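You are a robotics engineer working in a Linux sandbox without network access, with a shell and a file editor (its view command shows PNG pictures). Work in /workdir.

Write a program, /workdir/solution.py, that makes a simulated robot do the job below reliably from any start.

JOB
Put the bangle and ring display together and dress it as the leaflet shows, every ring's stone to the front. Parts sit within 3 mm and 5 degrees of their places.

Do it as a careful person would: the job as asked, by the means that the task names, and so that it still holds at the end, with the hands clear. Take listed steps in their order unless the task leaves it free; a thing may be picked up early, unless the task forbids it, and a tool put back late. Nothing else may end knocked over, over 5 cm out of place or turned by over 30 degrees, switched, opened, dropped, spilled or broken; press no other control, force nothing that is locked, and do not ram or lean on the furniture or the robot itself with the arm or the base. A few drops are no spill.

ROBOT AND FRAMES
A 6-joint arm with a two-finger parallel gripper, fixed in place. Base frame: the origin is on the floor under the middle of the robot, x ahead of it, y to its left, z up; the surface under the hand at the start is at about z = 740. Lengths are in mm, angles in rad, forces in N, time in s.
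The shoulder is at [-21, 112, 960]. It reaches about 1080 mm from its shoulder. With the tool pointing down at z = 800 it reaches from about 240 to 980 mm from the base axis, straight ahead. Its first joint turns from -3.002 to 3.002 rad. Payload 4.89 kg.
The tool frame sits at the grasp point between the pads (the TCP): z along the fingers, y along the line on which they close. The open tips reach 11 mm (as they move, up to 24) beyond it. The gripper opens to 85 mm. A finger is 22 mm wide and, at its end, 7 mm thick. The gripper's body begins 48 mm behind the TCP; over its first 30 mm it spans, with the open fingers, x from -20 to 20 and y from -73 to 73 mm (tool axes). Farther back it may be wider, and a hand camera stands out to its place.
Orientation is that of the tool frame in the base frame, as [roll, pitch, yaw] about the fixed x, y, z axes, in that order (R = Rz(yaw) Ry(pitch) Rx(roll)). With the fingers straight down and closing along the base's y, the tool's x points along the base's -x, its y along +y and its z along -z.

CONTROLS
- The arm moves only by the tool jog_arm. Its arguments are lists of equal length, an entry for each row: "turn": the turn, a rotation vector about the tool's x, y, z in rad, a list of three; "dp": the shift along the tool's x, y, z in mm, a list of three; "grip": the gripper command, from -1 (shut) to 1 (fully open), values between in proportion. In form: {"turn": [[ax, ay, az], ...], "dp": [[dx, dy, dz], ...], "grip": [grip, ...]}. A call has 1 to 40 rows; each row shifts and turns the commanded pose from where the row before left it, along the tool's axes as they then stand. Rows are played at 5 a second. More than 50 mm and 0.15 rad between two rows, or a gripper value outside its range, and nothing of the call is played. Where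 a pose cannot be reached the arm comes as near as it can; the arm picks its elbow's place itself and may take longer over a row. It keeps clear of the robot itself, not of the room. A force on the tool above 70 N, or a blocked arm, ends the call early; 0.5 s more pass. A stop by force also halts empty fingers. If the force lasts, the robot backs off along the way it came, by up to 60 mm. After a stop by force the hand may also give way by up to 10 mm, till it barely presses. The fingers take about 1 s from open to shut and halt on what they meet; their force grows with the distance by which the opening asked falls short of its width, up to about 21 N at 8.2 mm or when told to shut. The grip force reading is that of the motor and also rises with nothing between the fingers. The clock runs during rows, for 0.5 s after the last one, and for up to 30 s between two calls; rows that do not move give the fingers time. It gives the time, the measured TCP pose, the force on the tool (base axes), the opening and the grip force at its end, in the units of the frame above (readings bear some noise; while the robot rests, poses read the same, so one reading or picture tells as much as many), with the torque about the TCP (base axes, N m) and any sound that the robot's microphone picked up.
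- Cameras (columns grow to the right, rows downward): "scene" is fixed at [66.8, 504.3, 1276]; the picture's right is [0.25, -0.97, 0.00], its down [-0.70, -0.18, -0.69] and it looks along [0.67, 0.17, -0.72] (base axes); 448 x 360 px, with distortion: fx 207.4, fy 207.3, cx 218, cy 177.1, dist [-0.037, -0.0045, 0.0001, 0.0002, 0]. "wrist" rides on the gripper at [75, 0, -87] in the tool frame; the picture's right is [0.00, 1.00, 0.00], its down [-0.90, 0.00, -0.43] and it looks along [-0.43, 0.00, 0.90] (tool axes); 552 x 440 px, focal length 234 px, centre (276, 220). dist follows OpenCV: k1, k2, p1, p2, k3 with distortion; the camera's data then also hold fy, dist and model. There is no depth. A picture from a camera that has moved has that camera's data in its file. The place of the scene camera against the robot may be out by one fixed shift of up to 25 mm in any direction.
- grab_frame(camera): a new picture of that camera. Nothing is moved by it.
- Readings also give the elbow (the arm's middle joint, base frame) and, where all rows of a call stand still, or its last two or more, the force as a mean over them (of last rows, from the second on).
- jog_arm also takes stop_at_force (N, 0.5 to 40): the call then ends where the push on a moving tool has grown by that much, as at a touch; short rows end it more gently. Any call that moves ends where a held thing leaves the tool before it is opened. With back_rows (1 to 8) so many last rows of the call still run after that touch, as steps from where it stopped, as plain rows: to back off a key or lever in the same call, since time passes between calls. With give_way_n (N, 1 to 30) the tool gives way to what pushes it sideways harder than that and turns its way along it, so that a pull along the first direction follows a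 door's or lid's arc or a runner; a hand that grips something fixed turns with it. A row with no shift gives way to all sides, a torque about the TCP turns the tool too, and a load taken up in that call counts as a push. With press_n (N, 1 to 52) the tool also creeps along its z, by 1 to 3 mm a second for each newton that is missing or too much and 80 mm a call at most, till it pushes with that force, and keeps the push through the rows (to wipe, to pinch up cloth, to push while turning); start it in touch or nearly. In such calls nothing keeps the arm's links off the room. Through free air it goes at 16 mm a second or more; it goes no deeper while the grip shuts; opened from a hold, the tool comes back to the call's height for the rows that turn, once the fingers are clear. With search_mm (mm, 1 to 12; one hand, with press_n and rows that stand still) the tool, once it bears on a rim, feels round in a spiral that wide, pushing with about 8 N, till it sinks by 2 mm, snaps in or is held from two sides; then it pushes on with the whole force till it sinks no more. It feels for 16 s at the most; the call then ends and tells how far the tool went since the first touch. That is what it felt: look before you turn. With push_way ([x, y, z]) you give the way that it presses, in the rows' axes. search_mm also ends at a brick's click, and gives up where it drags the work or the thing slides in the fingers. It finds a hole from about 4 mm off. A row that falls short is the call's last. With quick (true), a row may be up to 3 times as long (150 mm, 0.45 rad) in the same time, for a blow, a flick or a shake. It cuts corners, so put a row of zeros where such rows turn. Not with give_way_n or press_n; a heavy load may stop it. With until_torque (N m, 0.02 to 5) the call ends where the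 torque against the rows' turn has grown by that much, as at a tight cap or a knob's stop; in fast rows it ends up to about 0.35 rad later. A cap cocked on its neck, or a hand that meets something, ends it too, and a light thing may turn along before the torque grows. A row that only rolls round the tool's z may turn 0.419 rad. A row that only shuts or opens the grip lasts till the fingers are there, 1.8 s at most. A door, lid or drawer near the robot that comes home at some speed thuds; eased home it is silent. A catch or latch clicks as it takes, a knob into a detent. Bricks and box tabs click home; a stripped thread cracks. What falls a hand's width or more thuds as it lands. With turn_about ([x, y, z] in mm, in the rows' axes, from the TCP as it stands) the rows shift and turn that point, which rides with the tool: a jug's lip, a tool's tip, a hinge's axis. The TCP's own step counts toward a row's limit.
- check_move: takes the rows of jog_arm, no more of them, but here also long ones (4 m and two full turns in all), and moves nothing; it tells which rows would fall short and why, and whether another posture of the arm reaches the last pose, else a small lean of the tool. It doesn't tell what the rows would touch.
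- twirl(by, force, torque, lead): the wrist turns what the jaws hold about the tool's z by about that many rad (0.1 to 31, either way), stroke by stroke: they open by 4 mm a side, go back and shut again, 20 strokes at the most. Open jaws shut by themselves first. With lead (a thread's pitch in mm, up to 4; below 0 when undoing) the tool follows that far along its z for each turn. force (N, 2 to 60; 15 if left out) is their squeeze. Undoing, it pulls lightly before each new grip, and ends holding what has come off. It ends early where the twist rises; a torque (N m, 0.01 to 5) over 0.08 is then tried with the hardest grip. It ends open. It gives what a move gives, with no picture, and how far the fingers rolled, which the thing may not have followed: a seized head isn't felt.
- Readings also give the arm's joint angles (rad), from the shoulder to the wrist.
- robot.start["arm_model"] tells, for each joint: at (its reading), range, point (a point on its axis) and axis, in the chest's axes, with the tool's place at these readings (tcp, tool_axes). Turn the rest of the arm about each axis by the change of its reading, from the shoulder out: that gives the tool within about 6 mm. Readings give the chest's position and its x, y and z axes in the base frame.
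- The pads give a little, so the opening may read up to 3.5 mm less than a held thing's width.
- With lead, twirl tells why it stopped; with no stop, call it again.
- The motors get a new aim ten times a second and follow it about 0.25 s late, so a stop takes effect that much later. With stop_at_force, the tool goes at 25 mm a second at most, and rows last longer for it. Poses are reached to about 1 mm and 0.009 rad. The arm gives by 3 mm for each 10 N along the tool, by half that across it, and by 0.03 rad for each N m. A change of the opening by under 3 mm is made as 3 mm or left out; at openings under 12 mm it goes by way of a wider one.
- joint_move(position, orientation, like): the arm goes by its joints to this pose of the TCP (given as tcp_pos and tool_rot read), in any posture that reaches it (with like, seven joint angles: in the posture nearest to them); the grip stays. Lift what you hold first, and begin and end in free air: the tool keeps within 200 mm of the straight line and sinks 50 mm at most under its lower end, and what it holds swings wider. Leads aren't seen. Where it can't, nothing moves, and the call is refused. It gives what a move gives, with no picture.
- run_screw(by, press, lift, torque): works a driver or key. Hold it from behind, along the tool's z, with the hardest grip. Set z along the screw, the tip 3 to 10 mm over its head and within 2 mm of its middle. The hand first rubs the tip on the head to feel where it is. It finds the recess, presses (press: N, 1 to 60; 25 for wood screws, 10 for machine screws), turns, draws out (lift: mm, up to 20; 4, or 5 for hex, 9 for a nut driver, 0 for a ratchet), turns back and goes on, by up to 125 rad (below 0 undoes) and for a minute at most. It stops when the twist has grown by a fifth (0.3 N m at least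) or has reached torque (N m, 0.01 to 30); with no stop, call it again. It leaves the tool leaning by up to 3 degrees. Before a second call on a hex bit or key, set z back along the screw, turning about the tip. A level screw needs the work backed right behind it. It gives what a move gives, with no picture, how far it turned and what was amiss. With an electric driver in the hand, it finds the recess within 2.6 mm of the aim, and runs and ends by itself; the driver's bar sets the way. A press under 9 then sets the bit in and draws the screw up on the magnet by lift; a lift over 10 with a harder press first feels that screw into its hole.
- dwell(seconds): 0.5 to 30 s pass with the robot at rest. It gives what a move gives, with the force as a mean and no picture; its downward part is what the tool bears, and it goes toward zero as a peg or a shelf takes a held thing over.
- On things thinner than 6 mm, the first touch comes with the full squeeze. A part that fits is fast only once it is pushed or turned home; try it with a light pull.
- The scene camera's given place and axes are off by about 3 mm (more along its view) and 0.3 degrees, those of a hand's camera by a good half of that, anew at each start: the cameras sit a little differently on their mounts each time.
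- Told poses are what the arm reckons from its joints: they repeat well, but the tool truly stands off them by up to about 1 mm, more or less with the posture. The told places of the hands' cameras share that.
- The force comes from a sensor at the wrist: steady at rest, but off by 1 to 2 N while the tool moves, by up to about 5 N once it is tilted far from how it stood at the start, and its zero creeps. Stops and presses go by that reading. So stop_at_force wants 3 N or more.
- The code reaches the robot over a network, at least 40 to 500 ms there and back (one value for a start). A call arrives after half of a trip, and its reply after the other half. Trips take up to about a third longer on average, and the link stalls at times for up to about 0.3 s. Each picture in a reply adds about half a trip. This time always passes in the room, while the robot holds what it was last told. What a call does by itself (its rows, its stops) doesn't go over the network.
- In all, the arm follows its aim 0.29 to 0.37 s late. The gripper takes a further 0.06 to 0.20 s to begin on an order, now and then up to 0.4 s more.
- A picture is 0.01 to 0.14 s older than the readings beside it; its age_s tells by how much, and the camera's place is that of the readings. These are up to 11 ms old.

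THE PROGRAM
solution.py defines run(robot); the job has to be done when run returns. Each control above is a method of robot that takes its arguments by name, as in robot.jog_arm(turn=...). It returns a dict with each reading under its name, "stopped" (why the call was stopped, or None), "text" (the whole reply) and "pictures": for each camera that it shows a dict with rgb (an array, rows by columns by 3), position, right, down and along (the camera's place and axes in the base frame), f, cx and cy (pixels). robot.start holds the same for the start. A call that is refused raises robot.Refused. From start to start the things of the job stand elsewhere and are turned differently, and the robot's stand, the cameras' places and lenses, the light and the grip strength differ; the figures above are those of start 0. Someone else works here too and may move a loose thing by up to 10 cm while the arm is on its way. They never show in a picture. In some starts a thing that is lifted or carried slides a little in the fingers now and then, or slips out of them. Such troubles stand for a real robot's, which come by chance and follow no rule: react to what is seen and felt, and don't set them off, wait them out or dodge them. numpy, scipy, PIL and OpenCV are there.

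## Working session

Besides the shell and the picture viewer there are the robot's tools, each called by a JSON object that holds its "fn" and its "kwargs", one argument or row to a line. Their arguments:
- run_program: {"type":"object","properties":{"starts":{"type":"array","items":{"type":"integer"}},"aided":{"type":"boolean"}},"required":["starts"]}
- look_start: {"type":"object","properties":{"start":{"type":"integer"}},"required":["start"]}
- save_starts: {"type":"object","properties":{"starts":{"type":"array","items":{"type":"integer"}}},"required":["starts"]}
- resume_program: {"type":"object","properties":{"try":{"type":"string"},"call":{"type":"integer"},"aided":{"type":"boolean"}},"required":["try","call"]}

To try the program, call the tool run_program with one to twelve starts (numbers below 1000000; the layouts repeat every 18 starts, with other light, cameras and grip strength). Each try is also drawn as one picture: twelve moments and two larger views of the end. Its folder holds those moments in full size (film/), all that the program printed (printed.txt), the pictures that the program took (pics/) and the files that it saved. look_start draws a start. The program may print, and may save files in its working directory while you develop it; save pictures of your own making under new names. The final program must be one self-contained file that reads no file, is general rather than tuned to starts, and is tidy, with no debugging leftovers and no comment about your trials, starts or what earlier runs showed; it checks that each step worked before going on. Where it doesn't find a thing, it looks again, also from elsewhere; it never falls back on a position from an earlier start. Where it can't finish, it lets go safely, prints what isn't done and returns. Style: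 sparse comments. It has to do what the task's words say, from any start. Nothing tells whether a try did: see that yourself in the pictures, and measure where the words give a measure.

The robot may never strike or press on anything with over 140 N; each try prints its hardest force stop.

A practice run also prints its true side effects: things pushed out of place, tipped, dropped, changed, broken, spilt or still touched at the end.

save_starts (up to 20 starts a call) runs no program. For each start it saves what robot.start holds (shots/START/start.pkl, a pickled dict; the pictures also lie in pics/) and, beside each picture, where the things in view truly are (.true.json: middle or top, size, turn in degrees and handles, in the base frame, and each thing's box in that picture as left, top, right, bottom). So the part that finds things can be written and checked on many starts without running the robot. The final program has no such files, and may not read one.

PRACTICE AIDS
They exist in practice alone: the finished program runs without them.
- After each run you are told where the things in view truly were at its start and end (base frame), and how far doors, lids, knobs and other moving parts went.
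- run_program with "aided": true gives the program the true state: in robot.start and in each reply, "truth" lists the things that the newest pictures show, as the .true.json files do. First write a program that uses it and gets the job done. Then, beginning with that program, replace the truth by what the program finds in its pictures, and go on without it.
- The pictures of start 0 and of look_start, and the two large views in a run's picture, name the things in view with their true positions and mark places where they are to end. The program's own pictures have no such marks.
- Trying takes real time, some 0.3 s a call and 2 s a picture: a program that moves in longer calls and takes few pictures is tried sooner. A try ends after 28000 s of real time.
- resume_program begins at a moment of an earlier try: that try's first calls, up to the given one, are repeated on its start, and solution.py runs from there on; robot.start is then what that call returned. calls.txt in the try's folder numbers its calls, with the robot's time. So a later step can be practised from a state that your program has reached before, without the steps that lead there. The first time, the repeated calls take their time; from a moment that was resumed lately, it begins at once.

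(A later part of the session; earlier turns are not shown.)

```bash
cd /workdir && cat src/g_eyes.py
```

```text
# ---------------------------------------------------------------- looking

# How freely a fit may move a part that sits on the stand, in the board's axes.
PLAY = {'post': (2, 2, 6, 2, 2, 2), 'bar': (2, 2, 6, 2, 2, 2), 'cone': (2, 2, 6, 3, 3, 0),
        'bangle': (8, 0.5, 0.5, 0, 4, 4), 'ring': (0.5, 0.5, 3, 3, 3, 20)}


class Eyes:
    """Takes the arm to where it can see, and keeps the room's model true."""

    def __init__(self, robot):
        self.robot = robot
        self.arm = Arm(robot)
        self.room = Room(self.arm.links)
        self.planner = Planner(self.arm, self.room)
        self.grey = table_grey([robot.start['pictures']['wrist']])
        self.fix = np.eye(4)
        self.held = self.hold = self.grasp = self.chart = self.bare = None
        self.done = []
        self.leaflet, self.board, self.post, self.bar = (Part(kind) for kind in ('leaflet', 'board', 'post', 'bar'))
        self.bangles = {c: Part('bangle', c) for step in BANGLE_STEPS for c in step}
        self.cones = [Part('cone', size, pin=pin) for pin, size in enumerate(CONE_ROW)]
        self.rings = {c: Part('ring', c, pin=pin) for pin, c in enumerate(RING_ROW)}
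        self.kit = [self.post, self.bar, *self.bangles.values(), *self.cones, *self.rings.values()]
        self.room.parts = [self.leaflet, self.board] + self.kit

    def go(self, T):
        """Takes the hand, and what it holds, round everything to the pose T."""
        goal = self.arm.links.inverse(T, 0.0)
        load = None if self.held is None else apply(self.hold, self.held.skin)
        for _ in range(6):
            path = self.room.allows(goal) and Route(self.room, self.arm.q, goal, self.arm.width, load).find()
            if not path:
                if goal is not None:
                    self.room.bar(goal, self.arm.q)
                break
            refused = self.arm.refused(path)
            if refused is None:
                stopped = self.arm.run_path(path, T)
                if not stopped:
                    return
                if 'left the tool' not in stopped:
                    refused = self.arm.q
                    self.arm.retrace()
                    self.room.bar(refused, self.arm.q)
                raise Trouble(f'the arm was stopped: {stopped}')
            log('BARRED', refused)
            self.room.bar(refused, self.arm.q)
        raise Trouble('there is no free way for the arm')

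    def rise(self):
        height = TABLE + 330 - self.arm.T[2, 3]
        if height > 5:
            self.go(self.arm.links.forward(self.room.raised(self.arm.q, height)))

    def load(self):
        return [] if self.held is None else self.held.solids(self.arm.T @ self.hold)

    def develop(self, picture, tool, width):
        view = View(picture, self.grey, tool, width)
        view.camera = view.told @ self.fix
        return view

    def look(self, T=None):
        if T is not None:
            self.go(T)
        return self.develop(self.robot.grab_frame(camera='wrist')['pictures']['wrist'], self.arm.T, self.arm.width)

    def views_of(self, points, span, count, ignore=(), **options):
        """Pictures of the points from count different sides."""
        views = []
        load = None if self.held is None else apply(self.hold, self.held.skin)
        for _ in range(count):
            for longer in (1.0, 1.25, 1.6, 2.2):
                T = self.planner.viewpoint(points, span * longer, load, ignore, [v.tool for v in views], **options)
                if T is not None:
                    views.append(self.look(T).masking(self.load()))
                    break
        return views

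    def overhead(self, point, yaws):
        """Pictures from high over a point, or as near to it as the arm goes."""
        base, views = self.arm.links.base, []
        out = (point - base) * (1, 1, 0)
        for yaw in yaws:
            for radius in np.clip(np.linalg.norm(out), 480, 720) - np.array([0, 60, -60, 120]):
                T = flat(*(base + radius * unit(out))[:2], heading(out) + 180 + yaw, 360) @ DOWN
                if self.planner.comfort(T) is not None and min(self.room.gap(T, 85, self.room.solids())) > 15:
                    views.append(self.look(T).masking(self.load()))
                    break
        return views

    # The board, and the stand that grows on it.

    def find_board(self):
        """Finds the board and the leaflet; returns the pictures taken for it."""
        start, board = self.robot.start['pictures'], self.board
        first = self.develop(start['wrist'], self.arm.T, self.arm.width)
        views = [View(start['scene'], table_grey([start['scene']])), first]
        ahead = self.arm.T[:3, 3] - self.arm.links.base
        self.arm.line(shift(z=max(TABLE + 360 - self.arm.T[2, 3], 0)) @ self.arm.T)
        for swing in (0, 35, -35, 70, -70):
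            spots = Chart(views, self.arm.links.base, 1050, 7).spots(board.shape, flat(0, 0, 0), 180, 1)
            if spots and spots[0][0] > 0.3:
                above = self.overhead(spots[0][1][:3, 3], (-135, -45, 45, 135))
                self.grey = table_grey([v.picture for v in above])
                above = [self.develop(v.picture, v.tool, v.width) for v in above]
                T = refine(board.shape, spots[0][1], above, radii=(10, 7, 4, 3, 2))
                if support(board.shape, T, above, slack=2.5)[0] > 0.6:
                    board.T = T
                    self.leaflet.T = find_leaflet(above + [self.develop(first.picture, first.tool, first.width)])
                    return above
            views += self.overhead(self.arm.links.base + apply(spin(Z, swing), ahead), (0, 120))
        raise Trouble('the board was not found')

    def calibrate(self, views):
        """Finds the camera's true aim from the board and its true place from the pads, and then the board's front."""
        board, others = self.board, self.room.solids((self.board,))

        def there(x):
            return board.T @ nudge(np.array([x[0], x[1], 0, 0, 0, x[2]]))

        x = solve(lambda x: [(v, board.shape, inv(v.told @ nudge(x[3:])) @ there(x)) for v in views],
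                  (10, 10, 10, 2.5, 2.5, 2.5, 0.25, 0.25, 0.25), (5, 3, 2, 2), others)
        self.fix, T = nudge(x[3:]), there(x)
        steady = View(dict(views[0].picture, rgb=np.percentile([v.rgb for v in views], 75, axis=0)), self.grey)
        move = solve(lambda move: [(steady, OPEN_PADS, inv(self.arm.mount @ pose(move) @ self.fix))], (2, 2, 2), (5, 3, 2, 2))
        log('calibrate', x, move)
        if np.linalg.norm(move) < 3:
            self.fix = pose(move) @ self.fix
        for view in views:
            view.camera = view.told @ self.fix

        def pins(T):
            tops = np.array([(x, PIN_Y, BOARD_TOP + PIN_HEIGHT - 1) for x in PIN_X if x])
            around = tops[:, None] + circle(9, 0, 8)
            return sum((np.abs(sample(v.rgb, v.project(apply(T, tops)))
                               - np.median(sample(v.rgb, v.project(apply(T, around))), axis=1)).sum(1)
                        * sample(v.open, v.project(apply(T, tops)))).sum() for v in views)

        board.T = max((T, T @ spin(Z, 180)), key=pins)

    def stand(self, without=None):
        """The board and the parts plugged into it: the parts, and their shape in the board's frame."""
        parts = [self.board] + [p for p in (self.post, self.bar, *self.cones) if p.mounted and p is not without]
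        return parts, [moved(s, inv(self.board.T) @ p.T) for p in parts for s in p.shape]

    def align(self, view, point, without=None, needed=0.55):
        """How the view shows the stand shifted from its model near a point; None if it is not surely there."""
        parts, solids = self.stand(without)
        others = self.room.solids(parts) + self.load()
        T = refine(solids, self.board.T, [view], (2, 2, 1, 0.2, 0.2, 0.3), pose(point), (6, 4, 3, 2), others)
        D, share = T @ inv(self.board.T), anchored(solids, T, [view], others)
        log(' align', round(share, 2), apply(D, point) - point, np.degrees(rotvec(D))[2:])
        return D if share >= needed and np.linalg.norm(apply(D, point) - point) <= 4 else None

    def measure_stand(self, without=None):
        """Measures afresh where the stand is, from high up; tells whether it had moved."""
        board, before = self.board, self.board.T
        shapes = self.stand(without)[1], board.shape
        riders = [board] + [p for p in self.kit if p.mounted]

        def adopt(T):
            D = T @ inv(board.T)
            for part in riders:
                part.T = D @ part.T

        def fit(guesses, views):
            others = self.room.solids(riders)
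            fits = [(anchored(solids, T, views, others, 1.8), T) for solids in shapes for guess in guesses
                    for T in [refine(solids, guess, views, radii=(10, 7, 4, 3, 2), others=others)]]
            share, T = max(fits, key=lambda found: found[0])
            log(' stand', np.round([f[0] for f in fits], 2), (T - board.T)[:2, 3], np.degrees(rotvec(T @ inv(board.T)))[2:])
            if share >= 0.5:
                adopt(T)
            return share >= 0.5

        for yaws in ((-45, 135), (45, -135), (0, 180)):
            self.rise()
            views = self.overhead(board.T[:3, 3], yaws)
            spots = Chart(views, board.T[:3, 3], 400, 5).spots(board.shape, flat(0, 0, 0), 180, 2)
            if fit([board.T] + [T if T[:3, 0] @ board.T[:3, 0] > 0 else T @ spin(Z, 180) for _, T in spots], views):
                if near(board, before, 2.5):
                    adopt(before)
                    return False
                corners = apply(board.T, board.shape[0].corners)
                if fit([board.T], views + self.views_of(corners, 300, 2, riders, tilts=(10, 25, 0, -10))):
                    return True
        raise Trouble('the board was not found again')

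    # The parts.

    @staticmethod
    def lose(part, last):
        part.T, part.mounted, part.last = None, False, last[:3, 3]

    def rate(self, part, guess, views, spread=ON_TABLE, frame=None, radii=(7, 5, 3, 2, 2)):
        """Fits a part near the guess; returns how well the views bear it out, and its pose."""
        others = self.room.solids((part,))
        T = refine(part.shape, guess, views, spread, frame, radii, others)
        if part.kind in ('bangle', 'cone'):
            T = T @ spin(Z, heading(T[:3, :3].T @ guess[:3, 0]))
        share, count = support(part.shape, T, views, others)
        return share * count / (count + 8), T

    def best_fit(self, part, guesses, views, mounted):
        """The best fit from the most promising of the guesses, as (share, pose)."""
        others = self.room.solids((part,))
        guesses = sorted(guesses, key=lambda T: -support(part.shape, T, views, others, 2.5)[0])[:3]
        if not mounted:
            return max((self.rate(part, T, views) for T in guesses), key=lambda fit: fit[0])
        return max((self.rate(part, T, views, PLAY[part.kind], pose(T[:3, 3], self.board.T[:3, :3])) for T in guesses),
                   key=lambda fit: fit[0])

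    def sight(self, part, views, needed=0.4):
        """Fits a part to close views of the place where it is thought to be; tells whether it is there."""
        guesses = [part.T]
        if part.kind == 'ring':
            band = part.T
            if not part.mounted:
                bands = [refine(part.shape[:1], pose(p) @ band, views, (30, 30, 0, 0, 0, 0)) for p in (0 * Z, *circle(3.5, 0, 5))]
                band = max(bands, key=lambda T: support(part.shape[:1], T, views)[0])
            guesses = [band @ spin(Z, yaw) for yaw in range(0, 360, 15)]
        elif part.kind == 'bangle' and part.mounted:
            guesses = [pose(x * self.board.T[:3, 0]) @ part.T for x in range(-15, 16, 3)]
        share, T = self.best_fit(part, guesses, views, part.mounted)
        log(' sight', part, round(share, 2), (T - part.T)[:3, 3], np.degrees(rotvec(T @ inv(part.T))))
        if share > needed:
            part.T = T
        return share > needed

    def candidates(self, part, chart, count, upset=False):
        """Places in the chart where a part like this may lie, best first, as (merit, pose, variant)."""
        known, found = self.room.solids((part,)), []
        ways = resting(part.kind, part.variant) + (resting(part.kind, part.variant, True) if upset else [])
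        for (rest, yaws), level in itertools.product(ways, (0, BOARD_TOP) if upset else (0,)):
            for score, T in chart.spots(part.shape, flat(0, 0, 0, level) @ rest, yaws, count):
                over_board = distance(self.board.solids(), np.array([[*T[:2, 3], TABLE + 15]]))[0] < 0
                if score > 0.15 and over_board == (level > 0) and distance(known, apply(T, part.skin)).min() > -4:
                    near = nearest_views(chart.views, T[:3, 3], 5)
                    variants = CONE_HEIGHTS if part.kind == 'cone' else (part.variant,)
                    fits = [(*self.rate(Part(part.kind, v), T, near, radii=(4, 3, 2, 2)), v) for v in variants]
                    share, T, variant = max(fits, key=lambda fit: fit[0])
                    found.append((share + score, T, variant))
        found.sort(key=lambda f: -f[0])
        log(' candidates', part, [(round(m, 2), T[:2, 3].round(), v) for m, T, v in found])
        return found

    def perches(self, part):
        """The places on the stand where a part may have come to rest."""
        if part.kind == 'bangle':
            places = [on_bar(x) for x in range(-126, 127, 4) if abs(x) > 28 and self.bar.mounted]
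        elif part.kind == 'ring':
            places = [on_cone(c.pin) @ spin(Z, yaw) for c in self.cones if c.mounted for yaw in range(0, 360, 20)]
        else:
            places = [home(part)] if part is not self.bar or self.post.mounted else []
        return [self.board.T @ T for T in places]

    def confirm(self, part, T, mounted=False):
        """Takes a close look at a likely place; tells whether the part is there."""
        part.T, part.mounted = T, mounted
        points = apply(T, part.skin)
        span = 150 + 0.5 * np.linalg.norm(np.ptp(points, axis=0))
        views = self.views_of(points, span, 1, (part,), tilts=(0, -8, 38, 46, 10, 25, 52))
        if not self.sight(part, views, 0.5):
            part.T, part.mounted = None, False
        return part.T is not None

    def sweeps(self, centre):
        """Pictures of ever more of the table, each lot with the middle and half width of what it shows."""
        yield self.views_of(centre[None], 300, 2, self.kit), centre, 260
        yield self.views_of(centre[None], 380, 2, self.kit, tilts=(40, 52, 25)), centre, 400
        middle = self.board.T[:3, 3]
        yield self.views_of(middle[None] + 90 * Z, 300, 3, self.kit, tilts=(25, 10, 40)), middle, 300
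        for point in sorted(middle + circle(330, 0, 7), key=lambda p: np.linalg.norm(p - centre)):
            if self.room.stray([point]) < 150:
                yield self.views_of(point[None], 340, 2, self.kit), point, 330

    def find(self, part):
        """Looks for a part: round where it was last seen, on the stand, and then all over the table."""
        log('FIND', part, part.last)
        tried = []
        centre = self.board.T[:3, 3] if part.last is None else np.array([*part.last[:2], TABLE])
        for views, centre, half in self.sweeps(centre):
            chart = Chart(views, centre, half, 2.5, self.room.solids((self.board,))[1:])
            likely = [(merit - 0.25, T, False) for merit, T, variant in self.candidates(part, chart, 4, True)
                      if variant == part.variant and merit > 0.55]
            if views and self.perches(part):
                share, T = self.best_fit(part, self.perches(part), views, True)
                likely += [(share, T, True)] if share > 0.35 else []
            for _, T, mounted in sorted(likely, key=lambda place: -place[0])[:3]:
                if sum(apart(T, other) < 12 for other in tried) < 2:
                    tried.append(T)
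                    if self.confirm(part, T, mounted):
                        return
        raise Trouble(f'the {part} was not found')

    def search(self, views):
        """Looks for all parts in the views, large ones first; returns the likely places of each."""
        centre, places = self.board.T[:3, 3], {}
        for part in self.kit:
            part.T = None
        chart = Chart(views, centre, 620, 3, self.room.solids((self.board,))[1:])
        cones = self.candidates(self.cones[1], chart, 9)
        for part in self.kit:
            if part is self.rings[RING_ROW[0]]:
                chart = Chart(views, centre, 620, 3, self.room.solids()[1:])
            found = cones if part.kind == 'cone' else self.candidates(part, chart, 5)
            places[part] = [(merit, T) for merit, T, variant in found if variant == part.variant and merit > 0.45
                            and all(p.T is None or apart(p.T, T) > 20 for p in self.kit)]
            if places[part] and places[part][0][0] > 0.7:
                part.T = places[part][0][1]
        self.room.mark_ground()
        self.room.walls = find_walls(views, self.room.solids()[1:], centre, self.arm.links.base) or self.room.walls
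        return places

    def survey(self):
        """Finds the board, the leaflet and as many of the parts as can be seen."""
        views, board = self.find_board(), self.board
        self.search(views)
        views += self.views_of(apply(board.T, board.shape[0].corners), 270, 4, (board,), tilts=(10, 25, 0, -10))
        self.calibrate(views)
        for kinds in (('post', 'bar', 'cone'), ('bangle', 'ring')):
            seen = [p.T[:3, 3] for p in self.kit if p.kind in kinds and p.T is not None]
            if seen:
                views += self.views_of(np.median(seen, axis=0)[None], 340, 3, self.kit)
        for part, places in self.search(views).items():
            if part.kind == 'ring' or part.T is None:
                any(self.confirm(part, T) for _, T in places)
        self.room.mark_ground()
        solids = [s for p in self.kit if p.T is not None for s in p.solids()]
        self.chart = Chart(views, board.T[:3, 3], 620, 5, solids)
        self.bare = self.chart.bare(solids)
```

```bash
cd /workdir && cat src/h_hands.py
```

```text
# ---------------------------------------------------------------- handling

# How freely a part that slides may turn between the pads, about the tool's axes.
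IN_HAND = {'post': (0, 4, 0), 'bar': (0, 4, 0), 'bangle': (2, 8, 2), 'cone': (0.3, 5, 0.3), 'ring': (0.5, 3, 10)}


class NoPlan(Trouble):
    """No grasp serves both ends of a move."""


class Hands(Eyes):
    """Picks things up and sets them down, looking before and after."""

    def settle(self, T, force=14):
        """A short straight move that ends if it meets anything."""
        stopped = self.arm.line(T, step=5, rest=2, stop_at_force=force)
        if stopped:
            raise Trouble(f'the hand was stopped: {stopped}')

    def fits(self, T):
        """Whether the hand has room at the tool pose T."""
        things, table = self.room.gap(T, self.arm.width, self.room.solids())
        return things > -2 and table > -1

    def holding(self):
        return self.held is not None and abs(self.arm.width - self.grasp.span) < 5

    def feel_hold(self, view, fresh=False):
        """Checks that the part is still held, and how; after a fresh grip small corrections count as well."""
        part, arm = self.held, self.arm
        if not self.holding():
            raise Trouble(f'the {part} is not in the fingers')
        now, pads = arm.T @ self.hold, arm.T @ shift(z=tip(self.grasp.span) - 8)
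        others = self.room.solids()
        expected = support(part.shape, now, [view], others)[1]

        def fit(guess, ways):
            T = self.rate(part, guess, [view], np.array(ways), pads)[1]
            share, count = support(part.shape, T, [view], others)
            sunk = distance(others, apply(T, part.skin)).min() < -3
            return (not sunk) * share * count / max(count, expected, 12), T

        # One view tells depth badly, so a part counts as slid or tilted only if it then fits clearly better.
        ray = unit((apply(self.hold, part.skin.mean(0)) - arm.mount[:3, 3]) * (1, 0, 1))
        steady = [(0, 0.6, 0, 0, 0, 0), (*np.cross(Y, ray), 0, 0, 0)]
        if part.kind == 'ring':
            steady.append((0, 0, 0, *10 * self.hold[:3, 2]))
        free = np.diag((3, 0.6, 3, *IN_HAND[part.kind]))
        fits = [fit(now, steady), fit(now, free)]
        if max(share for share, _ in fits) < 0.6:
            slides = [pads @ shift(x, 0, z) @ spin(Y, turn) @ inv(pads) @ now
                      for x, z, turn in itertools.product(range(-15, 16, 5), range(-25, 21, 5), range(-24, 25, 12))]
            slides.sort(key=lambda T: -support(part.shape, T, [view], others, 2.5)[0])
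            fits.append(max((fit(T, free) for T in slides[:4]), key=lambda found: found[0]))
        best = int(np.argmax([share - cost for (share, _), cost in zip(fits, (0, 0.2, 0.25))]))
        share, T = fits[best]
        log(' hold', part, 'w', arm.width, best, np.round([f[0] for f in fits], 2), (inv(pads) @ T @ inv(now) @ pads)[:3, 3], np.degrees(rotvec(inv(pads) @ T @ inv(now) @ pads)))
        if share > 0.45:
            slid = best or apart(now, T) > 2.5 or np.degrees(np.linalg.norm(rotvec(inv(now) @ T))) > 7
            self.hold = inv(arm.T) @ blend(now, T, 1.0 if slid else 0.5 * fresh)

    def approach(self, part, grasp):
        """Brings the open hand before the part, looking twice; tells whether the part lies as planned."""
        arm, planned = self.arm, part.T
        if grasp.opening < arm.width - 2:
            arm.jaws(grasp.opening)
        self.go(planned @ grasp.at @ shift(z=-60))
        if grasp.opening >= arm.width - 2:
            arm.jaws(grasp.opening)
        for back in (60, 30):
            if back == 30:
                self.settle(part.T @ grasp.at @ shift(z=-back))
            seen = self.sight(part, [self.look()])
            if not (seen and near(part, planned, 5)):
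                arm.line(planned @ grasp.at @ shift(z=-60))
                if not seen:
                    self.lose(part, planned)
                    raise Trouble(f'the {part} is not where it was')
                return False
        return True

    def pick(self, part, planning):
        """Takes hold of the part as planning() proposes, and returns the goal that goes with that grasp."""
        arm = self.arm
        for _ in range(4):
            plan = planning()
            if plan is None:
                raise NoPlan(f'no grasp suits the {part}')
            _, grasp, part.T, goal = plan
            log('pick', part, round(plan[0], 1), 'tilt', round(angle((part.T @ grasp.at)[:3, 2], -Z)), round(angle((goal @ grasp.at)[:3, 2], -Z)))
            if self.approach(part, grasp):
                break
        else:
            raise Trouble(f'the {part} does not stay where it is seen')
        T = part.T @ grasp.at
        self.settle(T @ shift(z=-30))
        if arm.line(T, stop_at_force=10) and apart(arm.T, T) > 2.5:
            arm.line(T @ shift(z=-60))
            self.lose(part, part.T)
            raise Trouble(f'the hand met something on its way to the {part}')
        log('  at', (inv(T) @ arm.T)[:3, 3], arm.force)
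        arm.jaws(0)
        # The pads centre the part between them and square it to their faces.
        off = inv(arm.T) @ T
        self.hold = shift(off[0, 3], 0, off[2, 3]) @ spin(Y, np.degrees(rotvec(off)[1])) @ inv(grasp.shut)
        self.held, self.grasp = part, grasp
        self.lose(part, part.T)
        if not self.holding():
            raise Trouble(f'the fingers missed the {part}')
        return goal

    def lift(self, height=25.0):
        self.settle(shift(z=height) @ self.arm.aim, 30)
        self.feel_hold(self.look(), fresh=True)

    def release(self, mounted):
        """Lets go, draws the hand back as far as there is room, and checks that the part has stayed behind."""
        part, arm = self.held, self.arm
        things = self.room.solids()
        part.T, part.mounted, self.held = arm.T @ self.hold, mounted, None
        # Flat faces can cling to the pads, so these parts get all the opening there is room for.
        wide = range(85, int(self.grasp.opening), -5) if part.kind in ('post', 'bar') else ()
        arm.jaws(next((w for w in wide if min(self.room.gap(arm.aim, w, things)) > 2), self.grasp.opening))
        least = min(self.room.gap(arm.aim, arm.width, things)[0], 2) - 3
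        steps = [arm.aim @ shift(z=-back) for back in (0, 2, 6, 12, 20, 30, 42, 54, 60, 60)]
        arm.follow(list(itertools.takewhile(lambda T: self.room.gap(T, arm.width, things)[0] > least, steps)))
        if apart(part.T, arm.T @ self.hold) > 25:
            view, opening = self.look(), arm.width
            along, behind = (self.rate(part, T, [view], (3, 3, 3, 3, 3, 3))[0] for T in (arm.T @ self.hold, part.T))
            log(' released', round(along, 2), round(behind, 2))
            if along > max(behind + 0.1, 0.45):
                arm.jaws(0)
                if abs(arm.width - self.grasp.span) < 5:
                    self.held = part
                    self.lose(part, part.T)
                    raise Trouble(f'the {part} came away with the hand')
                arm.jaws(opening)

    def free_spots(self, part):
        """Resting poses on bare table within the kit's ground, handiest first."""
        rest, yaws = resting(part.kind, part.variant)[0]
        things, base = self.room.solids((part,)), self.arm.links.base
        now = self.arm.T[:3, 3] if part.T is None else part.T[:3, 3]
        spots = []
        for x, y in self.chart.xy[::6, ::6].reshape(-1, 2):
            for yaw in range(0, max(yaws, 1), 45):
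                T = flat(x, y, yaw) @ rest
                P = apply(T, part.skin[::7])
                if sample(self.bare, self.chart.cells(P)).min() > 25 and self.room.on_ground(P):
                    room, reach = distance(things, P).min(), np.linalg.norm((T[:3, 3] - base)[:2])
                    if room > 22:
                        spots.append((abs(reach - 620) + 0.4 * np.linalg.norm(T[:3, 3] - now) - 5 * room, T))
        return [T for _, T in sorted(spots, key=lambda spot: spot[0])]

    def set_down(self, goal):
        part, arm = self.held, self.arm
        self.feel_hold(self.look(shift(z=30) @ goal @ inv(self.hold)))
        T = goal @ inv(self.hold)
        if not self.fits(T):
            raise Trouble(f'the {part} has slid in the fingers')
        arm.line(shift(z=-3) @ T, step=3, stop_at_force=4)
        self.release(False)
        part.T = pose((part.T - goal)[:3, 3] * (1, 1, 0)) @ goal

    def put_aside(self):
        """Sets the held part down where the present hold allows, or failing that lets go just above the table."""
        part, grasp = self.held, self.grasp.like(inv(self.hold))
        spots = self.free_spots(part)[:48]
        for drop, i in itertools.product((0, 6, 15, 30), range(0, len(spots), 6)):
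            poses = [shift(z=drop) @ T @ S for T in spots[i:i + 6] for S in symmetries(part.kind)]
            found = self.planner.stance(part, grasp, poses, [30 * Z])
            if found is not None:
                self.set_down(found[1])
                if drop:
                    self.lose(part, part.T)
                return
        raise Trouble(f'there is no place to put the {part} down')

    def relocate(self, part, spots):
        there = self.pick(part, lambda: self.planner.transfer(part, 'move', spots, [30 * Z], []))
        self.lift()
        self.set_down(there)

    def take(self, part, use, goal, way, base):
        """Picks the part up for a goal on the board, by way of a handier place if need be; returns the goal."""
        def planning(start=None):
            return self.planner.transfer(part, use, [self.board.T @ goal], [self.board.T[:3, :3] @ way], base, start)

        def merit(start=None):
            plan = planning(start)
            return -60.0 if plan is None else plan[0]

        direct = merit()
        if direct < (0 if part.mounted else 14):
            rated = ((merit(T), T) for T in self.free_spots(part)[:80])
            better = list(itertools.islice((spot for spot in rated if spot[0] > direct + 6), 24))
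            top = max((gain for gain, _ in better), default=0)
            log(' take', part, round(direct, 1), len(better), round(top, 1))
            with suppress(NoPlan):
                self.relocate(part, [T for gain, T in better if gain > top - 2.5][:12])
        return inv(self.board.T) @ self.pick(part, planning)

    def aim_at(self, goal, needed):
        """Looks at the held part and the stand; returns the tool pose for the goal, or None if the stand has moved."""
        view = self.look()
        self.feel_hold(view)
        place = self.board.T @ goal
        D = self.align(view, place[:3, 3], needed=needed)
        # One view is about as exact as the model, so the two are averaged.
        return None if D is None else blend(place, D @ place, 0.5) @ inv(self.hold)

    def carry(self, goal, way):
        """Brings the held part to a shift of way from its goal on the board; returns the goal's tool pose."""
        needed = 0.4 if self.held.kind in ('bangle', 'post') else 0.55
        for _ in range(5):
            planned = self.board.T @ goal @ inv(self.hold)
            if not self.fits(planned):
                raise Trouble(f'the {self.held} cannot be fitted as it is held')
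            self.go(pose(self.board.T[:3, :3] @ way) @ planned)
            T = self.aim_at(goal, needed)
            if T is None:
                self.measure_stand()
                needed = max(needed - 0.3, 0)
            elif apart(T, planned) < 6 and self.fits(T):
                return T
        raise Trouble(f'the {self.held} cannot be lined up')

    def plug(self, T, lead, force, search):
        """Lowers the held part onto its tenon or pin, lead deep, to the tool pose T; tells whether it went home."""
        arm = self.arm

        def push(force):
            arm.line(shift(z=-force / 3 - 3) @ T, step=3, stop_at_force=force)
            log('  push', force, (arm.T - T)[:3, 3], arm.force)
            return (arm.T - T)[2, 3]

        self.settle(shift(z=lead + 5) @ T)
        if push(6) > lead / 2 and self.holding():
            arm.follow([arm.aim] * 2, press_n=12, search_mm=search, push_way=(arm.aim[:3, :3].T @ -Z).tolist())
            log('  search', arm.reply['stopped'], (arm.T - T)[:3, 3], arm.force)
        T = pose((arm.T - T)[:3, 3] * (1, 1, 0)) @ T
        seated = self.holding() and (arm.T - T)[2, 3] < lead - 4 and push(force) < 3
        arm.line(arm.T)
        return seated

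    def free_hand(self):
        """After a mishap: draws the hand clear, and puts down what it still holds."""
        part, arm = self.held, self.arm
        if part is None:
            return
        arm.jaws(0)
        if not self.holding():
            self.release(False)
            self.lose(part, part.T)
            return
        x, y, z = (inv(self.board.T @ home(self.bar)) @ arm.T @ self.hold)[:3, 3]
        if part.kind == 'bangle' and abs(x) < BAR_HALF + 12 and np.hypot(y, z) < 16:
            if abs(x) < BAR_HALF - 8:
                return self.release(True)
            self.settle(pose(self.board.T[:3, 0] * np.sign(x) * 30) @ arm.aim)
        else:
            load = apply(arm.T @ self.hold, part.skin)
            height = next((h for h in range(0, 70, 10) if distance(self.room.solids(), load + h * Z).min() > 9), 30)
            self.settle(shift(z=height) @ arm.aim, 30)
        self.feel_hold(self.look())
        self.put_aside()
```

```bash
cd /workdir && cat src/i_job.py src/j_run.py h_log.py h_full.py; cat devlib.py; cat brief.py lg.sh ed.py
```

```text
# ---------------------------------------------------------------- the job

HOOK = BAR_HALF - 18
LIFTED = BANGLE_BORE - BAR_RADIUS - 1.5

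# The measured miss, in mm and degrees, up to which a part is left as it is.
GOOD = {'post': (3, 3.5), 'bar': (3, 3.5), 'cone': (3, 4), 'bangle': (1.7, 3), 'ring': (2.2, 2.5)}


def along_bar(x):
    """The shift that takes a hanging bangle from x to just off the nearer end of the bar."""
    return np.array([np.sign(x) * (BAR_HALF + 22) - x, 0, LIFTED])


class Job(Hands):
    def fit_plugged(self, part):
        lead, force = (PIN_HEIGHT, 15) if part.kind == 'cone' else (TENON, 25)
        way = (lead + 12) * Z
        goal = self.take(part, 'fit', home(part), way, [self.post if part is self.bar else self.board])
        self.lift()
        for search in (4, 7):
            T = self.carry(goal, way)
            if self.plug(T, lead, force, search):
                self.release(True)
                part.T = self.board.T @ goal
                return
            self.lift(T[2, 3] + way[2] - self.arm.T[2, 3])
        raise Trouble(f'the {part} does not go in')

    def hookable(self, part, x):
        """Whether a bangle fresh from the table can be hung on the bar at x."""
        poses = [self.board.T @ on_bar(x) @ S for S in symmetries('bangle')]
        ways = [self.board.T[:3, :3] @ along_bar(x)]
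        return any(self.planner.stance(part, grasp, poses, ways) for grasp in grasps('bangle', part.variant, 'hang'))

    def hang(self, goal, T):
        """Slides the held bangle along the bar to the tool pose T, and lets it down."""
        part, arm = self.held, self.arm
        self.settle(shift(z=LIFTED) @ T, 6)
        self.settle(shift(z=6) @ T)
        arm.line(shift(z=-1) @ T, step=1.5, stop_at_force=3)
        log('  hung', bool(arm.reply['stopped']), (arm.T - T)[:3, 3], arm.force)
        if not self.holding():
            raise Trouble(f'the {part} is not in the fingers')
        self.release(True)
        part.T = self.board.T @ goal

    def hook(self, part):
        """Hangs a bangle from the table on its own end of the bar, or on the other if that is out of reach."""
        end = np.sign(home(part)[0, 3]) * HOOK
        end = end if self.hookable(part, end) else -end
        goal = self.take(part, 'hang', on_bar(end), along_bar(end), [])
        self.lift()
        self.hang(goal, self.carry(goal, along_bar(end)))

    def slide(self, part):
        """Takes a hanging bangle from above and shifts it by as much as it was seen to be off."""
        seen, place, axis = part.T, self.board.T @ home(part), self.board.T[:3, 0]
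        goal = self.pick(part, lambda: self.planner.slide(part, place, LIFTED))
        taken = self.arm.T @ self.hold
        bias = (taken - seen)[:3, 3] @ axis
        T = pose(axis * (bias if abs(bias) < 3 else 0)) @ goal @ inv(self.hold)
        self.lift(LIFTED)
        self.hang(inv(self.board.T) @ goal, T)

    def change_ends(self, part):
        axes, now = self.board.T[:3, :3], inv(self.board.T) @ part.T
        off, way = along_bar(now[0, 3]), along_bar(home(part)[0, 3])
        goal = inv(self.board.T) @ self.pick(part, lambda: self.planner.transfer(
            part, 'fit', [self.board.T @ home(part)], [axes @ way], [], off=axes @ off))
        self.lift(LIFTED)
        self.settle(pose(axes[:, 0] * off[0]) @ self.arm.aim, 6)
        self.hang(goal, self.carry(goal, way))

    def fit_bangle(self, part):
        if not part.mounted:
            self.hook(part)
        elif (inv(self.board.T) @ part.T)[0, 3] * home(part)[0, 3] > 0:
            self.slide(part)
        else:
            self.change_ends(part)

    def fit_ring(self, part):
        arm, cone = self.arm, self.cones[part.pin]
        lead = BOARD_TOP + CONE_HEIGHTS[cone.variant] + RING_HEIGHT / 2 - home(part)[2, 3]
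        way, clear = (lead + 8) * Z, 55 if part.mounted else 25
        goal = self.take(part, 'fit', home(part), way, [cone])
        self.lift(clear)
        T = self.carry(goal, way)
        self.settle(shift(z=lead + 5) @ T)
        arm.line(shift(z=-6) @ T, step=3, stop_at_force=6)
        log('  seated', arm.reply['stopped'], (arm.T - T)[:3, 3], arm.force)
        if (arm.T - T)[2, 3] > 8 or not self.holding():
            raise Trouble(f'the {part} does not go down on its cone')
        self.release(True)

    def miss(self, part, views, needed):
        """How far from its place the views show a part, in mm and degrees; None if they do not show it."""
        aligned = []
        for view in views:
            D = self.align(view, part.T[:3, 3], part, needed)
            if D is not None:
                aligned.append(copy.copy(view))
                aligned[-1].camera = inv(D) @ view.camera
        if not aligned or not self.sight(part, aligned):
            return None
        seen, place = part.T, most_like(part.T, self.board.T @ home(part), part.kind)
        off = (seen - place)[:3, 3]
        if len(aligned) == 1 and part.kind != 'bangle':
            # One view tells depth badly.
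            ray = unit((seen - aligned[0].camera)[:3, 3])
            off = off - 0.7 * (off @ ray) * ray
        round_part = part.kind in ('bangle', 'cone')
        turn = angle(seen[:3, 2], place[:3, 2]) if round_part else np.degrees(np.linalg.norm(rotvec(inv(place) @ seen)))
        log(' MISS', part, (inv(self.board.T) @ seen - home(part))[:3, 3], round(np.linalg.norm(off), 1), round(turn, 1))
        return np.array([np.linalg.norm(off), turn])

    def facing(self, points, span, count, ignore, tilts):
        """Pictures taken square to the row of pins, from the front where the arm can."""
        square = heading(self.board.T[:3, 1])
        for yaws in ([square + 180 + d for d in (0, 15, -15, 30, -30)], range(0, 360, 20)):
            views = self.views_of(points, span, count, ignore, yaws=yaws, tilts=tilts)
            if views:
                return views
        return []

    def inspect(self, part, lenience):
        """Tells whether a part that sits on the stand is in its place."""
        for doubt in (False, True):
            if doubt:
                self.measure_stand(part)
            points = apply(part.T, part.skin)
            span = 135 + 0.5 * np.linalg.norm(np.ptp(points, axis=0))
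            tilts = (10, 0, 25, -10, 40) if part.kind == 'bangle' else (-20, -30, 55, -10, 45, 0, 10)
            miss = self.miss(part, self.facing(points, span, 1 + doubt, (part,), tilts), 0.25 if doubt else 0.45)
            if miss is not None:
                good = np.all(miss < lenience * np.array(GOOD[part.kind]))
                if good and part.kind in ('post', 'bar', 'cone'):
                    part.T = most_like(part.T, self.board.T @ home(part), part.kind)
                return good
        self.lose(part, part.T)
        raise Trouble(f'the {part} is not seen on the stand')

    def see_to(self, part, lenience=1.0):
        """Fits a part and checks it, as often as it takes within reason; tells whether it was in place already."""
        fit = {'bangle': self.fit_bangle, 'ring': self.fit_ring}.get(part.kind, self.fit_plugged)
        fits = 0
        for _ in range(14):
            try:
                self.free_hand()
                if part.T is None:
                    self.find(part)
                if part.mounted and self.inspect(part, max(lenience, min(0.7 + 0.15 * fits, 1.4))):
                    return fits == 0
                fit(part)
                fits += 1
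            except (Trouble, self.robot.Refused) as why:
                print(f'{part}: {why}')
                log('TROUBLE', part, why)
        raise Trouble(f'the {part} could not be put in its place')

    def steps(self):
        """The parts in the leaflet's order."""
        yield self.post
        yield self.bar
        for step in BANGLE_STEPS:
            # A bangle that has to be hooked on at the other end goes first, while that end is free.
            yield from sorted((self.bangles[c] for c in step),
                              key=lambda part: self.hookable(part, np.sign(home(part)[0, 3]) * HOOK))
        yield from self.cones
        yield from self.rings.values()

    @contextmanager
    def foreseeing(self, part):
        """Has the model show the stand as it will be when this part's turn comes."""
        earlier = {p: p.T for p in self.kit[:self.kit.index(part)]}
        for p in earlier:
            p.T = self.board.T @ home(p)
        yield
        for p, T in earlier.items():
            p.T = T

    def handy(self, part, T, merit):
        poses = [T @ S for S in symmetries(part.kind)]
        return any(self.planner.stance(part, grasp, poses, [25 * Z], best=merit - grasp.merit)
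                   for grasp in grasps(part.kind, part.variant, 'fit'))

    def gather(self, part):
        """Moves a part to a handier place if the stand is going to be in the way of taking it."""
        with self.foreseeing(part):
            if part.T is None or self.handy(part, part.T, -2):
                return
        spots = self.free_spots(part)[:150]
        with self.foreseeing(part):
            spots = list(itertools.islice((T for T in spots if self.handy(part, T, 8)), 12))
        self.relocate(part, spots)

    def build(self):
        self.survey()
        for part in (*self.cones, *self.rings.values()):
            try:
                self.free_hand()
                self.gather(part)
            except (Trouble, self.robot.Refused) as why:
                print(f'{part}: {why}')
        for part in self.steps():
            self.see_to(part)
            self.done.append(part)
        # The bangles and rings can only be in place if what bears them is, too.
        for _ in range(3):
            if all([self.see_to(part, 1.4) for part in (*self.bangles.values(), *self.rings.values())]):
                break
        self.rise()

    def give_up(self):
        """Lets go of what the hand holds, low over whatever is beneath if it cannot be put down, and draws clear."""
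        with suppress(Trouble, self.robot.Refused):
            self.free_hand()
        with suppress(Trouble, self.robot.Refused):
            if self.held is not None:
                self.arm.line(shift(z=TABLE - self.arm.T[2, 3]) @ self.arm.aim, step=5, stop_at_force=4)
                self.release(False)
            self.rise()
        print('Not done:', ', '.join(str(part) for part in self.kit if part not in self.done))


def run(robot):
    job = Job(robot)
    try:
        job.build()
        print('The display is built and dressed.')
    except (Trouble, robot.Refused) as why:
        print(f'Stopping: {why}.')
        job.give_up()


import time as _time
np.set_printoptions(suppress=True, linewidth=220, precision=2)
_T0 = _time.process_time()
_LOG = []
def log(*a):
    _LOG.append(' '.join(str(x) for x in a).replace('array', '').replace('np.float64', ''))
def flush_log():
    open('log.txt', 'w').write('\n'.join(_LOG) + f'\ncpu {_time.process_time() - _T0:.0f}\n')

import pickle as _pickle
NAMES={'jade':'green','gilt':'gilt','carnelian':'red','lapis':'blue'}
class Spy:
    """Records the state of the job at each picture."""
    def __init__(self, robot):
        self._r = robot; self.start = robot.start; self.Refused = robot.Refused; self.truth = robot.start.get('truth'); self.n = 0
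        self.job = None; self.shots = {}; self.all_truth = {}
    def __getattr__(self, name):
        def call(**k):
            r = getattr(self._r, name)(**k)
            self.n += 1
            if name == 'grab_frame':
                J = self.job
                self.truth = r.get('truth'); _LOG.append(f'#{self.n}')
                for t in self.truth or []: self.all_truth[t['name']] = t
                self.shots[self.n] = dict(tool=J.arm.T, width=J.arm.width, fix=J.fix, grey=J.grey, truth=self.truth, hold=J.hold, time=J.arm.reply['time_s'],
                    held=None if J.held is None else J.room.parts.index(J.held), parts=[(p.T, p.mounted) for p in J.room.parts],
                    grasp=None if J.grasp is None else dict(J.grasp.__dict__), grip=J.arm.grip, aim=J.arm.aim, done=[J.kit.index(p) for p in J.done], ground=J.room.ground)
            elif name == 'check_move': pass
            elif r['stopped'] and 'as much as was asked' not in r['stopped'] and 'it sank' not in r['stopped'] or 'short' in r['text'] or 'reach' in r['text']:
                log('   REPLY', self.n, r['text'][:260].replace('\n', ' | '))
            elif r.get('sound') or 'heard' in r['text'] or 'sound' in r['text']:
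                log('   SOUND', r.get('sound'), r['text'][-200:])
            return r
        return call
    def save(self):
        _pickle.dump(self.shots, open('shots.pkl', 'wb'))

def true_of(truth, part):
    name = {'post': 'square post', 'bar': 'bangle bar', 'board': 'display board'}.get(part.kind)
    if part.kind == 'bangle': name = {v: k for k, v in NAMES.items()}[part.variant] + ' bangle'
    if part.kind == 'cone': name = part.variant + ' ring cone'
    if part.kind == 'ring': name = part.variant + ' enamel ring'
    c = [t for t in truth or [] if t['name'] == name]
    if part.T is not None: c.sort(key=lambda t: np.linalg.norm(np.array(t['centre']) - part.T[:3, 3]))
    return c[0] if c else None

def mid(part):
    return np.array({'cone': (0, 0, CONE_HEIGHTS.get(part.variant, 0) / 2), 'ring': (0, -3.9, 0)}.get(part.kind, (0, 0, 0)), float)

def final(J):
    truth = (J.robot._r.grab_frame(camera='scene').get('truth') or []) + (J.robot.truth or [])
    b = true_of(truth, J.board)
    if not b: return
    B = flat(*b['centre'][:2], b['yaw']); out = []
    for p in J.kit:
        t = true_of(truth, p)
        if t:
            e = apply(inv(B), t['centre']) - apply(home(p), mid(p)); yaw = (t['yaw'] - b['yaw'] + 180) % 360 - 180
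            if p.kind != 'ring': yaw = (yaw + 45) % 90 - 45
            out.append('%s(%.1f %.1f %.1f%s t%d)' % (str(p)[:2] + p.kind[0], *e, '' if p.kind == 'cone' else ' y%d' % yaw, t['tilt']))
    log('FINAL board', (inv(B) @ J.board.T)[:2, 3], ' '.join(out))

class Logged(Job):
    def feel_hold(self, view, fresh=False):
        Job.feel_hold(self, view, fresh)
        p = self.held; p.T = self.arm.T @ self.hold; t = true_of(self.robot.truth, p); p.T = None
        if t: log(' HELD', p, apply(inv(self.arm.T), t['centre']) - apply(self.hold, mid(p)), apply(inv(self.arm.T), t['centre']) - apply(inv(self.grasp.shut), mid(p)), t['tilt'])

    def miss(self, part, views, needed):
        m = Job.miss(self, part, views, needed)
        t = true_of(self.robot.truth, part)
        if t: log(' TRUE', part, apply(inv(self.board.T), t['centre']) - apply(home(part), mid(part)), round((t['yaw'] - heading(self.board.T[:3, 0]) + 180) % 360 - 180, 1), t.get('tilt'))
        return m

def harness(robot, cls, body):
    import traceback
    robot = Spy(robot)
    J = robot.job = cls(robot)
    try:
        body(J)
    except Exception:
        print(traceback.format_exc()[-600:])
    try: final(J)
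    except Exception: print(traceback.format_exc()[-300:])
    flush_log(); robot.save()

def _body(J):
    try:
        J.build()
        print('done', J.arm.reply['time_s'])
    except (Trouble, J.robot.Refused) as why:
        print(f'Stopping: {why}.')
        J.give_up()

def run(robot):
    harness(robot, Logged, _body)
from util import *
import glob,re,os,time
for f in sorted(glob.glob('/workdir/src/*.py')): exec(compile(open(f).read(),f,'exec'))
NAMES={'jade':'green','gilt':'gilt','carnelian':'red','lapis':'blue'}
def true_part(t):
    n=t['name'];c=t['centre'];y=t['yaw']
    if n=='display board': return Part('board',None,flat(c[0],c[1],y))
    if n=='square post': return Part('post',None,flat(c[0],c[1],y,14)@spin(X,90))
    if n=='bangle bar': return Part('bar',None,flat(c[0],c[1],y,23))
    if n.endswith(' bangle'): return Part('bangle',NAMES[n.split()[0]],flat(c[0],c[1],y,7.5))
    if n.endswith('cone'): return Part('cone',n.split()[0],flat(c[0],c[1],y))
    if n.endswith('enamel ring'): return Part('ring',n.split()[0],flat(c[0],c[1],y,4.5)@shift(y=3.9))
def true_parts(s): return [p for p in map(true_part,truth(s%18)) if p]
def pics(run,cam='wrist'): return [load(f) for f in sorted(glob.glob(f'/workdir/runs/{run}/pics/*{cam}.png'))]
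MOUNT=pose((75,0,-87),Rotation.from_matrix(np.array([[0,1,0],[-0.9026,0,-0.4305],[-0.4305,0,0.9026]]).T).as_matrix())
def views_of(ps,width=85,grey=None,mount=None):
    grey=table_grey(ps[:5]) if grey is None else grey
    out=[]
    for p in ps:
        C=pose(p['position'],Rotation.from_matrix(np.array([p['right'],p['down'],p['along']]).T).as_matrix())
        out.append(View(p,grey,C@inv(MOUNT if mount is None else mount),width))
    return out
def mount_of(s):
    d=start(s);p=d['pictures']['wrist']
    return inv(pose(d['tcp_pos'],Rotation.from_euler('xyz',d['tool_rot']).as_matrix()))@pose(p['position'],Rotation.from_matrix(np.array([p['right'],p['down'],p['along']]).T).as_matrix())
def draw(view,items,k=3,others=(),masked=True):
    im=cv2.resize(view.rgb[:,:,::-1].astype(np.uint8),None,fx=k,fy=k,interpolation=cv2.INTER_CUBIC)
    for solids,T in items:
        C=inv(view.camera)@T
        for s,P,N in outline(view,solids,C,others):
            uv=view.pixels(apply(C,P)); o,w=edges(view,s.colour,uv,N,2)
            for q,oo,ww in zip(uv,o,w):
                cv2.circle(im,tuple(np.round((q+.5)*k-.5).astype(int).tolist()),1,(0,255,0) if ww>.4 and abs(oo)<1.2 else (0,0,255),-1 if k>2 else 0)
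    return im
def log(*a): print(*a)
def montage(run,idx=None,cols=5,f=.6,out='v/m.png'):
    fs=sorted(glob.glob(f'/workdir/runs/{run}/pics/*wrist.png'))
    fs=fs if idx is None else [fs[i] for i in idx]
    t=[]
    for x in fs:
        im=cv2.resize(cv2.imread(x),None,fx=f,fy=f,interpolation=cv2.INTER_AREA if f<1 else cv2.INTER_CUBIC); cv2.putText(im,os.path.basename(x)[:-10],(3,14),0,.5,(0,255,255),1); t.append(im)
    while len(t)%cols: t.append(t[0]*0)
    cv2.imwrite('/workdir/'+out,np.vstack([np.hstack(t[i:i+cols]) for i in range(0,len(t),cols)]))
def replay(run):
    s=int(run.split('start')[1]); ps=pics(run); grey=table_grey(ps[1:5]); V=views_of(ps,85,grey,mount_of(s%18) if s<18 else None)
    parts=true_parts(s); b=parts[0]
    mv=lambda x:b.T@nudge(np.array([x[0],x[1],0,0,0,x[2]]))
    x=solve(lambda x:[(v,b.shape,inv(v.told@nudge(x[3:]))@mv(x)) for v in V[1:9]],(10,10,10,2.5,2.5,2.5,.25,.25,.25),(5,3,2,2),[q for p in parts[1:] for q in p.solids()])
    for v in V: v.camera=v.told@nudge(x[3:])
    b.T=mv(x)
    return V,parts
def crop(v,P,r,k,items=None,others=()):
    uv=v.project(P[None])[0]; im=draw(v,items or [],k,others); im=cv2.copyMakeBorder(im,r*k,r*k,r*k,r*k,0)
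    x,y=(uv*k).astype(int)+r*k
    return im[y-r*k:y+r*k,x-r*k:x+r*k]
def sheet(tiles,cols,size=None,out='v/m.png'):
    if size: tiles=[cv2.resize(t,(size,size),interpolation=cv2.INTER_AREA) for t in tiles]
    tiles=list(tiles)
    while len(tiles)%cols: tiles.append(tiles[0]*0)
    cv2.imwrite('/workdir/'+out,np.vstack([np.hstack(tiles[i:i+cols]) for i in range(0,len(tiles),cols)]))
import pickle
def shot(run,n,_c={}):
    """The view at call n with the job's state: (view, parts, record)."""
    if run not in _c: _c[run]=pickle.load(open(f'/workdir/runs/{run}/shots.pkl','rb'))
    r=_c[run][n]; p=load(sorted(glob.glob(f'/workdir/runs/{run}/pics/*_wrist.png'),key=lambda f:int(os.path.basename(f).split('_')[0]))[1+sorted(_c[run]).index(n)])
    last=_c[run][max(_c[run])]
    v=View(p,last['grey'],r['tool'],r['width']); v.camera=v.told@last['fix']
    parts=[Part(k) for k in ('leaflet','board','post','bar')]+[Part('bangle',c) for s in BANGLE_STEPS for c in s]+[Part('cone',s,pin=i) for i,s in enumerate(CONE_ROW)]+[Part('ring',c,pin=i) for i,c in enumerate(RING_ROW)]
    for q,(T,m) in zip(parts,r['parts']): q.T,q.mounted=T,m
    if r['held'] is not None: parts[r['held']].T=r['tool']@r['hold']
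    return v,parts,r
def shots(run): return sorted(pickle.load(open(f'/workdir/runs/{run}/shots.pkl','rb')))
def overlay(run,n,k=2,only=None):
    v,ps,r=shot(run,n); ps=[p for p in ps[1:] if p.T is not None]
    im=cv2.resize(v.rgb[:,:,::-1].astype(np.uint8),None,fx=k,fy=k,interpolation=cv2.INTER_CUBIC)
    for p in ps:
        C=inv(v.camera)@p.T
        for s,P,N in outline(v,p.shape,C,[x for q in ps if q is not p for x in q.solids()]):
            uv=v.pixels(apply(C,P)); o,w=edges(v,s.colour,uv,N,2)
            for q,oo,ww in zip(uv,o,w): cv2.circle(im,tuple(np.round((q+.5)*k-.5).astype(int).tolist()),1,(0,255,0) if ww>.4 and abs(oo)<1.2 else (0,0,255),-1 if k>2 else 0)
    cv2.putText(im,str(n),(5,20),0,.7,(0,255,255),2)
    return im
def grid(ims,cols,w=None,out='v/m.png'):
    if w: ims=[cv2.resize(i,(w,int(i.shape[0]*w/i.shape[1])),interpolation=cv2.INTER_AREA) for i in ims]
    sheet(ims,cols,None,out)
class _Fake:
    Refused=ValueError
    def __init__(s,n): s.start=start(n%18)
def job_at(run,n):
    """A Job with the state at picture n (no robot)."""
    v,parts,r=shot(run,n); k=int(run.split('start')[1]); J=Job(_Fake(k))
    for p,q in zip(J.room.parts,parts): p.T,p.mounted=q.T,q.mounted
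    J.room.ground=r['ground']; J.room.walls=pickle.load(open('walls.pkl','rb')).get(k%18,[]); J.fix=r['fix']; J.grey=r['grey']
    J.arm.T=J.arm.aim=r['tool']; J.arm.q=J.arm.links.inverse(r['tool'],0); J.arm.width=r['width']
    if r['held'] is not None:
        J.held=J.room.parts[r['held']]; J.held.T=None; J.hold=r['hold']; J.grasp=Grasp.__new__(Grasp); J.grasp.__dict__.update(r['grasp'])
    return J,v,r
"""brief.py RUN..: the odd lines of a log."""
import sys,re,glob,numpy as np
def nums(s): return [float(x) for x in re.findall(r'-?\d+\.?\d*(?:e-?\d+)?',s)]
for pat in sys.argv[1:]:
  for d in sorted(glob.glob(f'/workdir/runs/{pat}*')):
    try: L=open(d+'/log.txt').read().split('\n')
    except OSError: print(d,'no log'); continue
    print('==',d.split('/')[-1],open(d+'/printed.txt').read().strip().split('\n')[-1][:100]); n='';picks=[];c={'stand':0,'search':0}
    for l in L:
        l=re.sub(r'\s+',' ',l.replace('[ ','[').replace('[ ','[')).strip(); w=l.split(' ')[0]
        if w.startswith('#'): n=w; continue
        show=w in('TROUBLE','SOUND','FIND','BARRED','FINAL','take') or w=='REPLY' and 'left the' not in l and 'width: 0.0' not in l
        if w=='pick': picks.append(' '.join(l.split(' ')[1:3]))
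        if w in c: c[w]+=1
        if w=='hold': show=not re.search(r' w [\d.]+ 0 ',l)
        if w=='HELD': v=nums(l); show=np.linalg.norm(v[:3])>2.6 or np.linalg.norm(v[3:6])>3.5
        if w=='MISS': v=nums(l); show=2.1<v[-2]<10 or v[-1]>2.5
        if w=='released': v=nums(l); show=v[0]>0.35
        if w=='align': v=nums(l); show=v[0]<0.45
        if w=='stand': show='[[' in l and False
        if show: print(' ',n,l[:700 if w=='FINAL' else 170])
    print('  picks',len(picks),c)
#!/bin/bash
grep -v candidates runs/$1/log.txt | tr '\n' '|' | sed 's/|#/ #/g' | tr '|' '\n' | sed -E 's/\[ +/[/g; s/ +\]/]/g; s/  +/ /g' | cut -c1-${2:-150}
def path(f): return '/workdir/'+f if '.' in f else '/workdir/src/'+f+'.py'
def sub(f,a,b):
    f=path(f); s=open(f).read(); assert s.count(a)==1,(f,a,s.count(a)); open(f,'w').write(s.replace(a,b))
def swap(f,a,b,new):
    """replaces the text from a up to (not including) b"""
    f=path(f); s=open(f).read(); i=s.index(a); j=s.index(b,i+1) if b else len(s); open(f,'w').write(s[:i]+new+s[j:])
```

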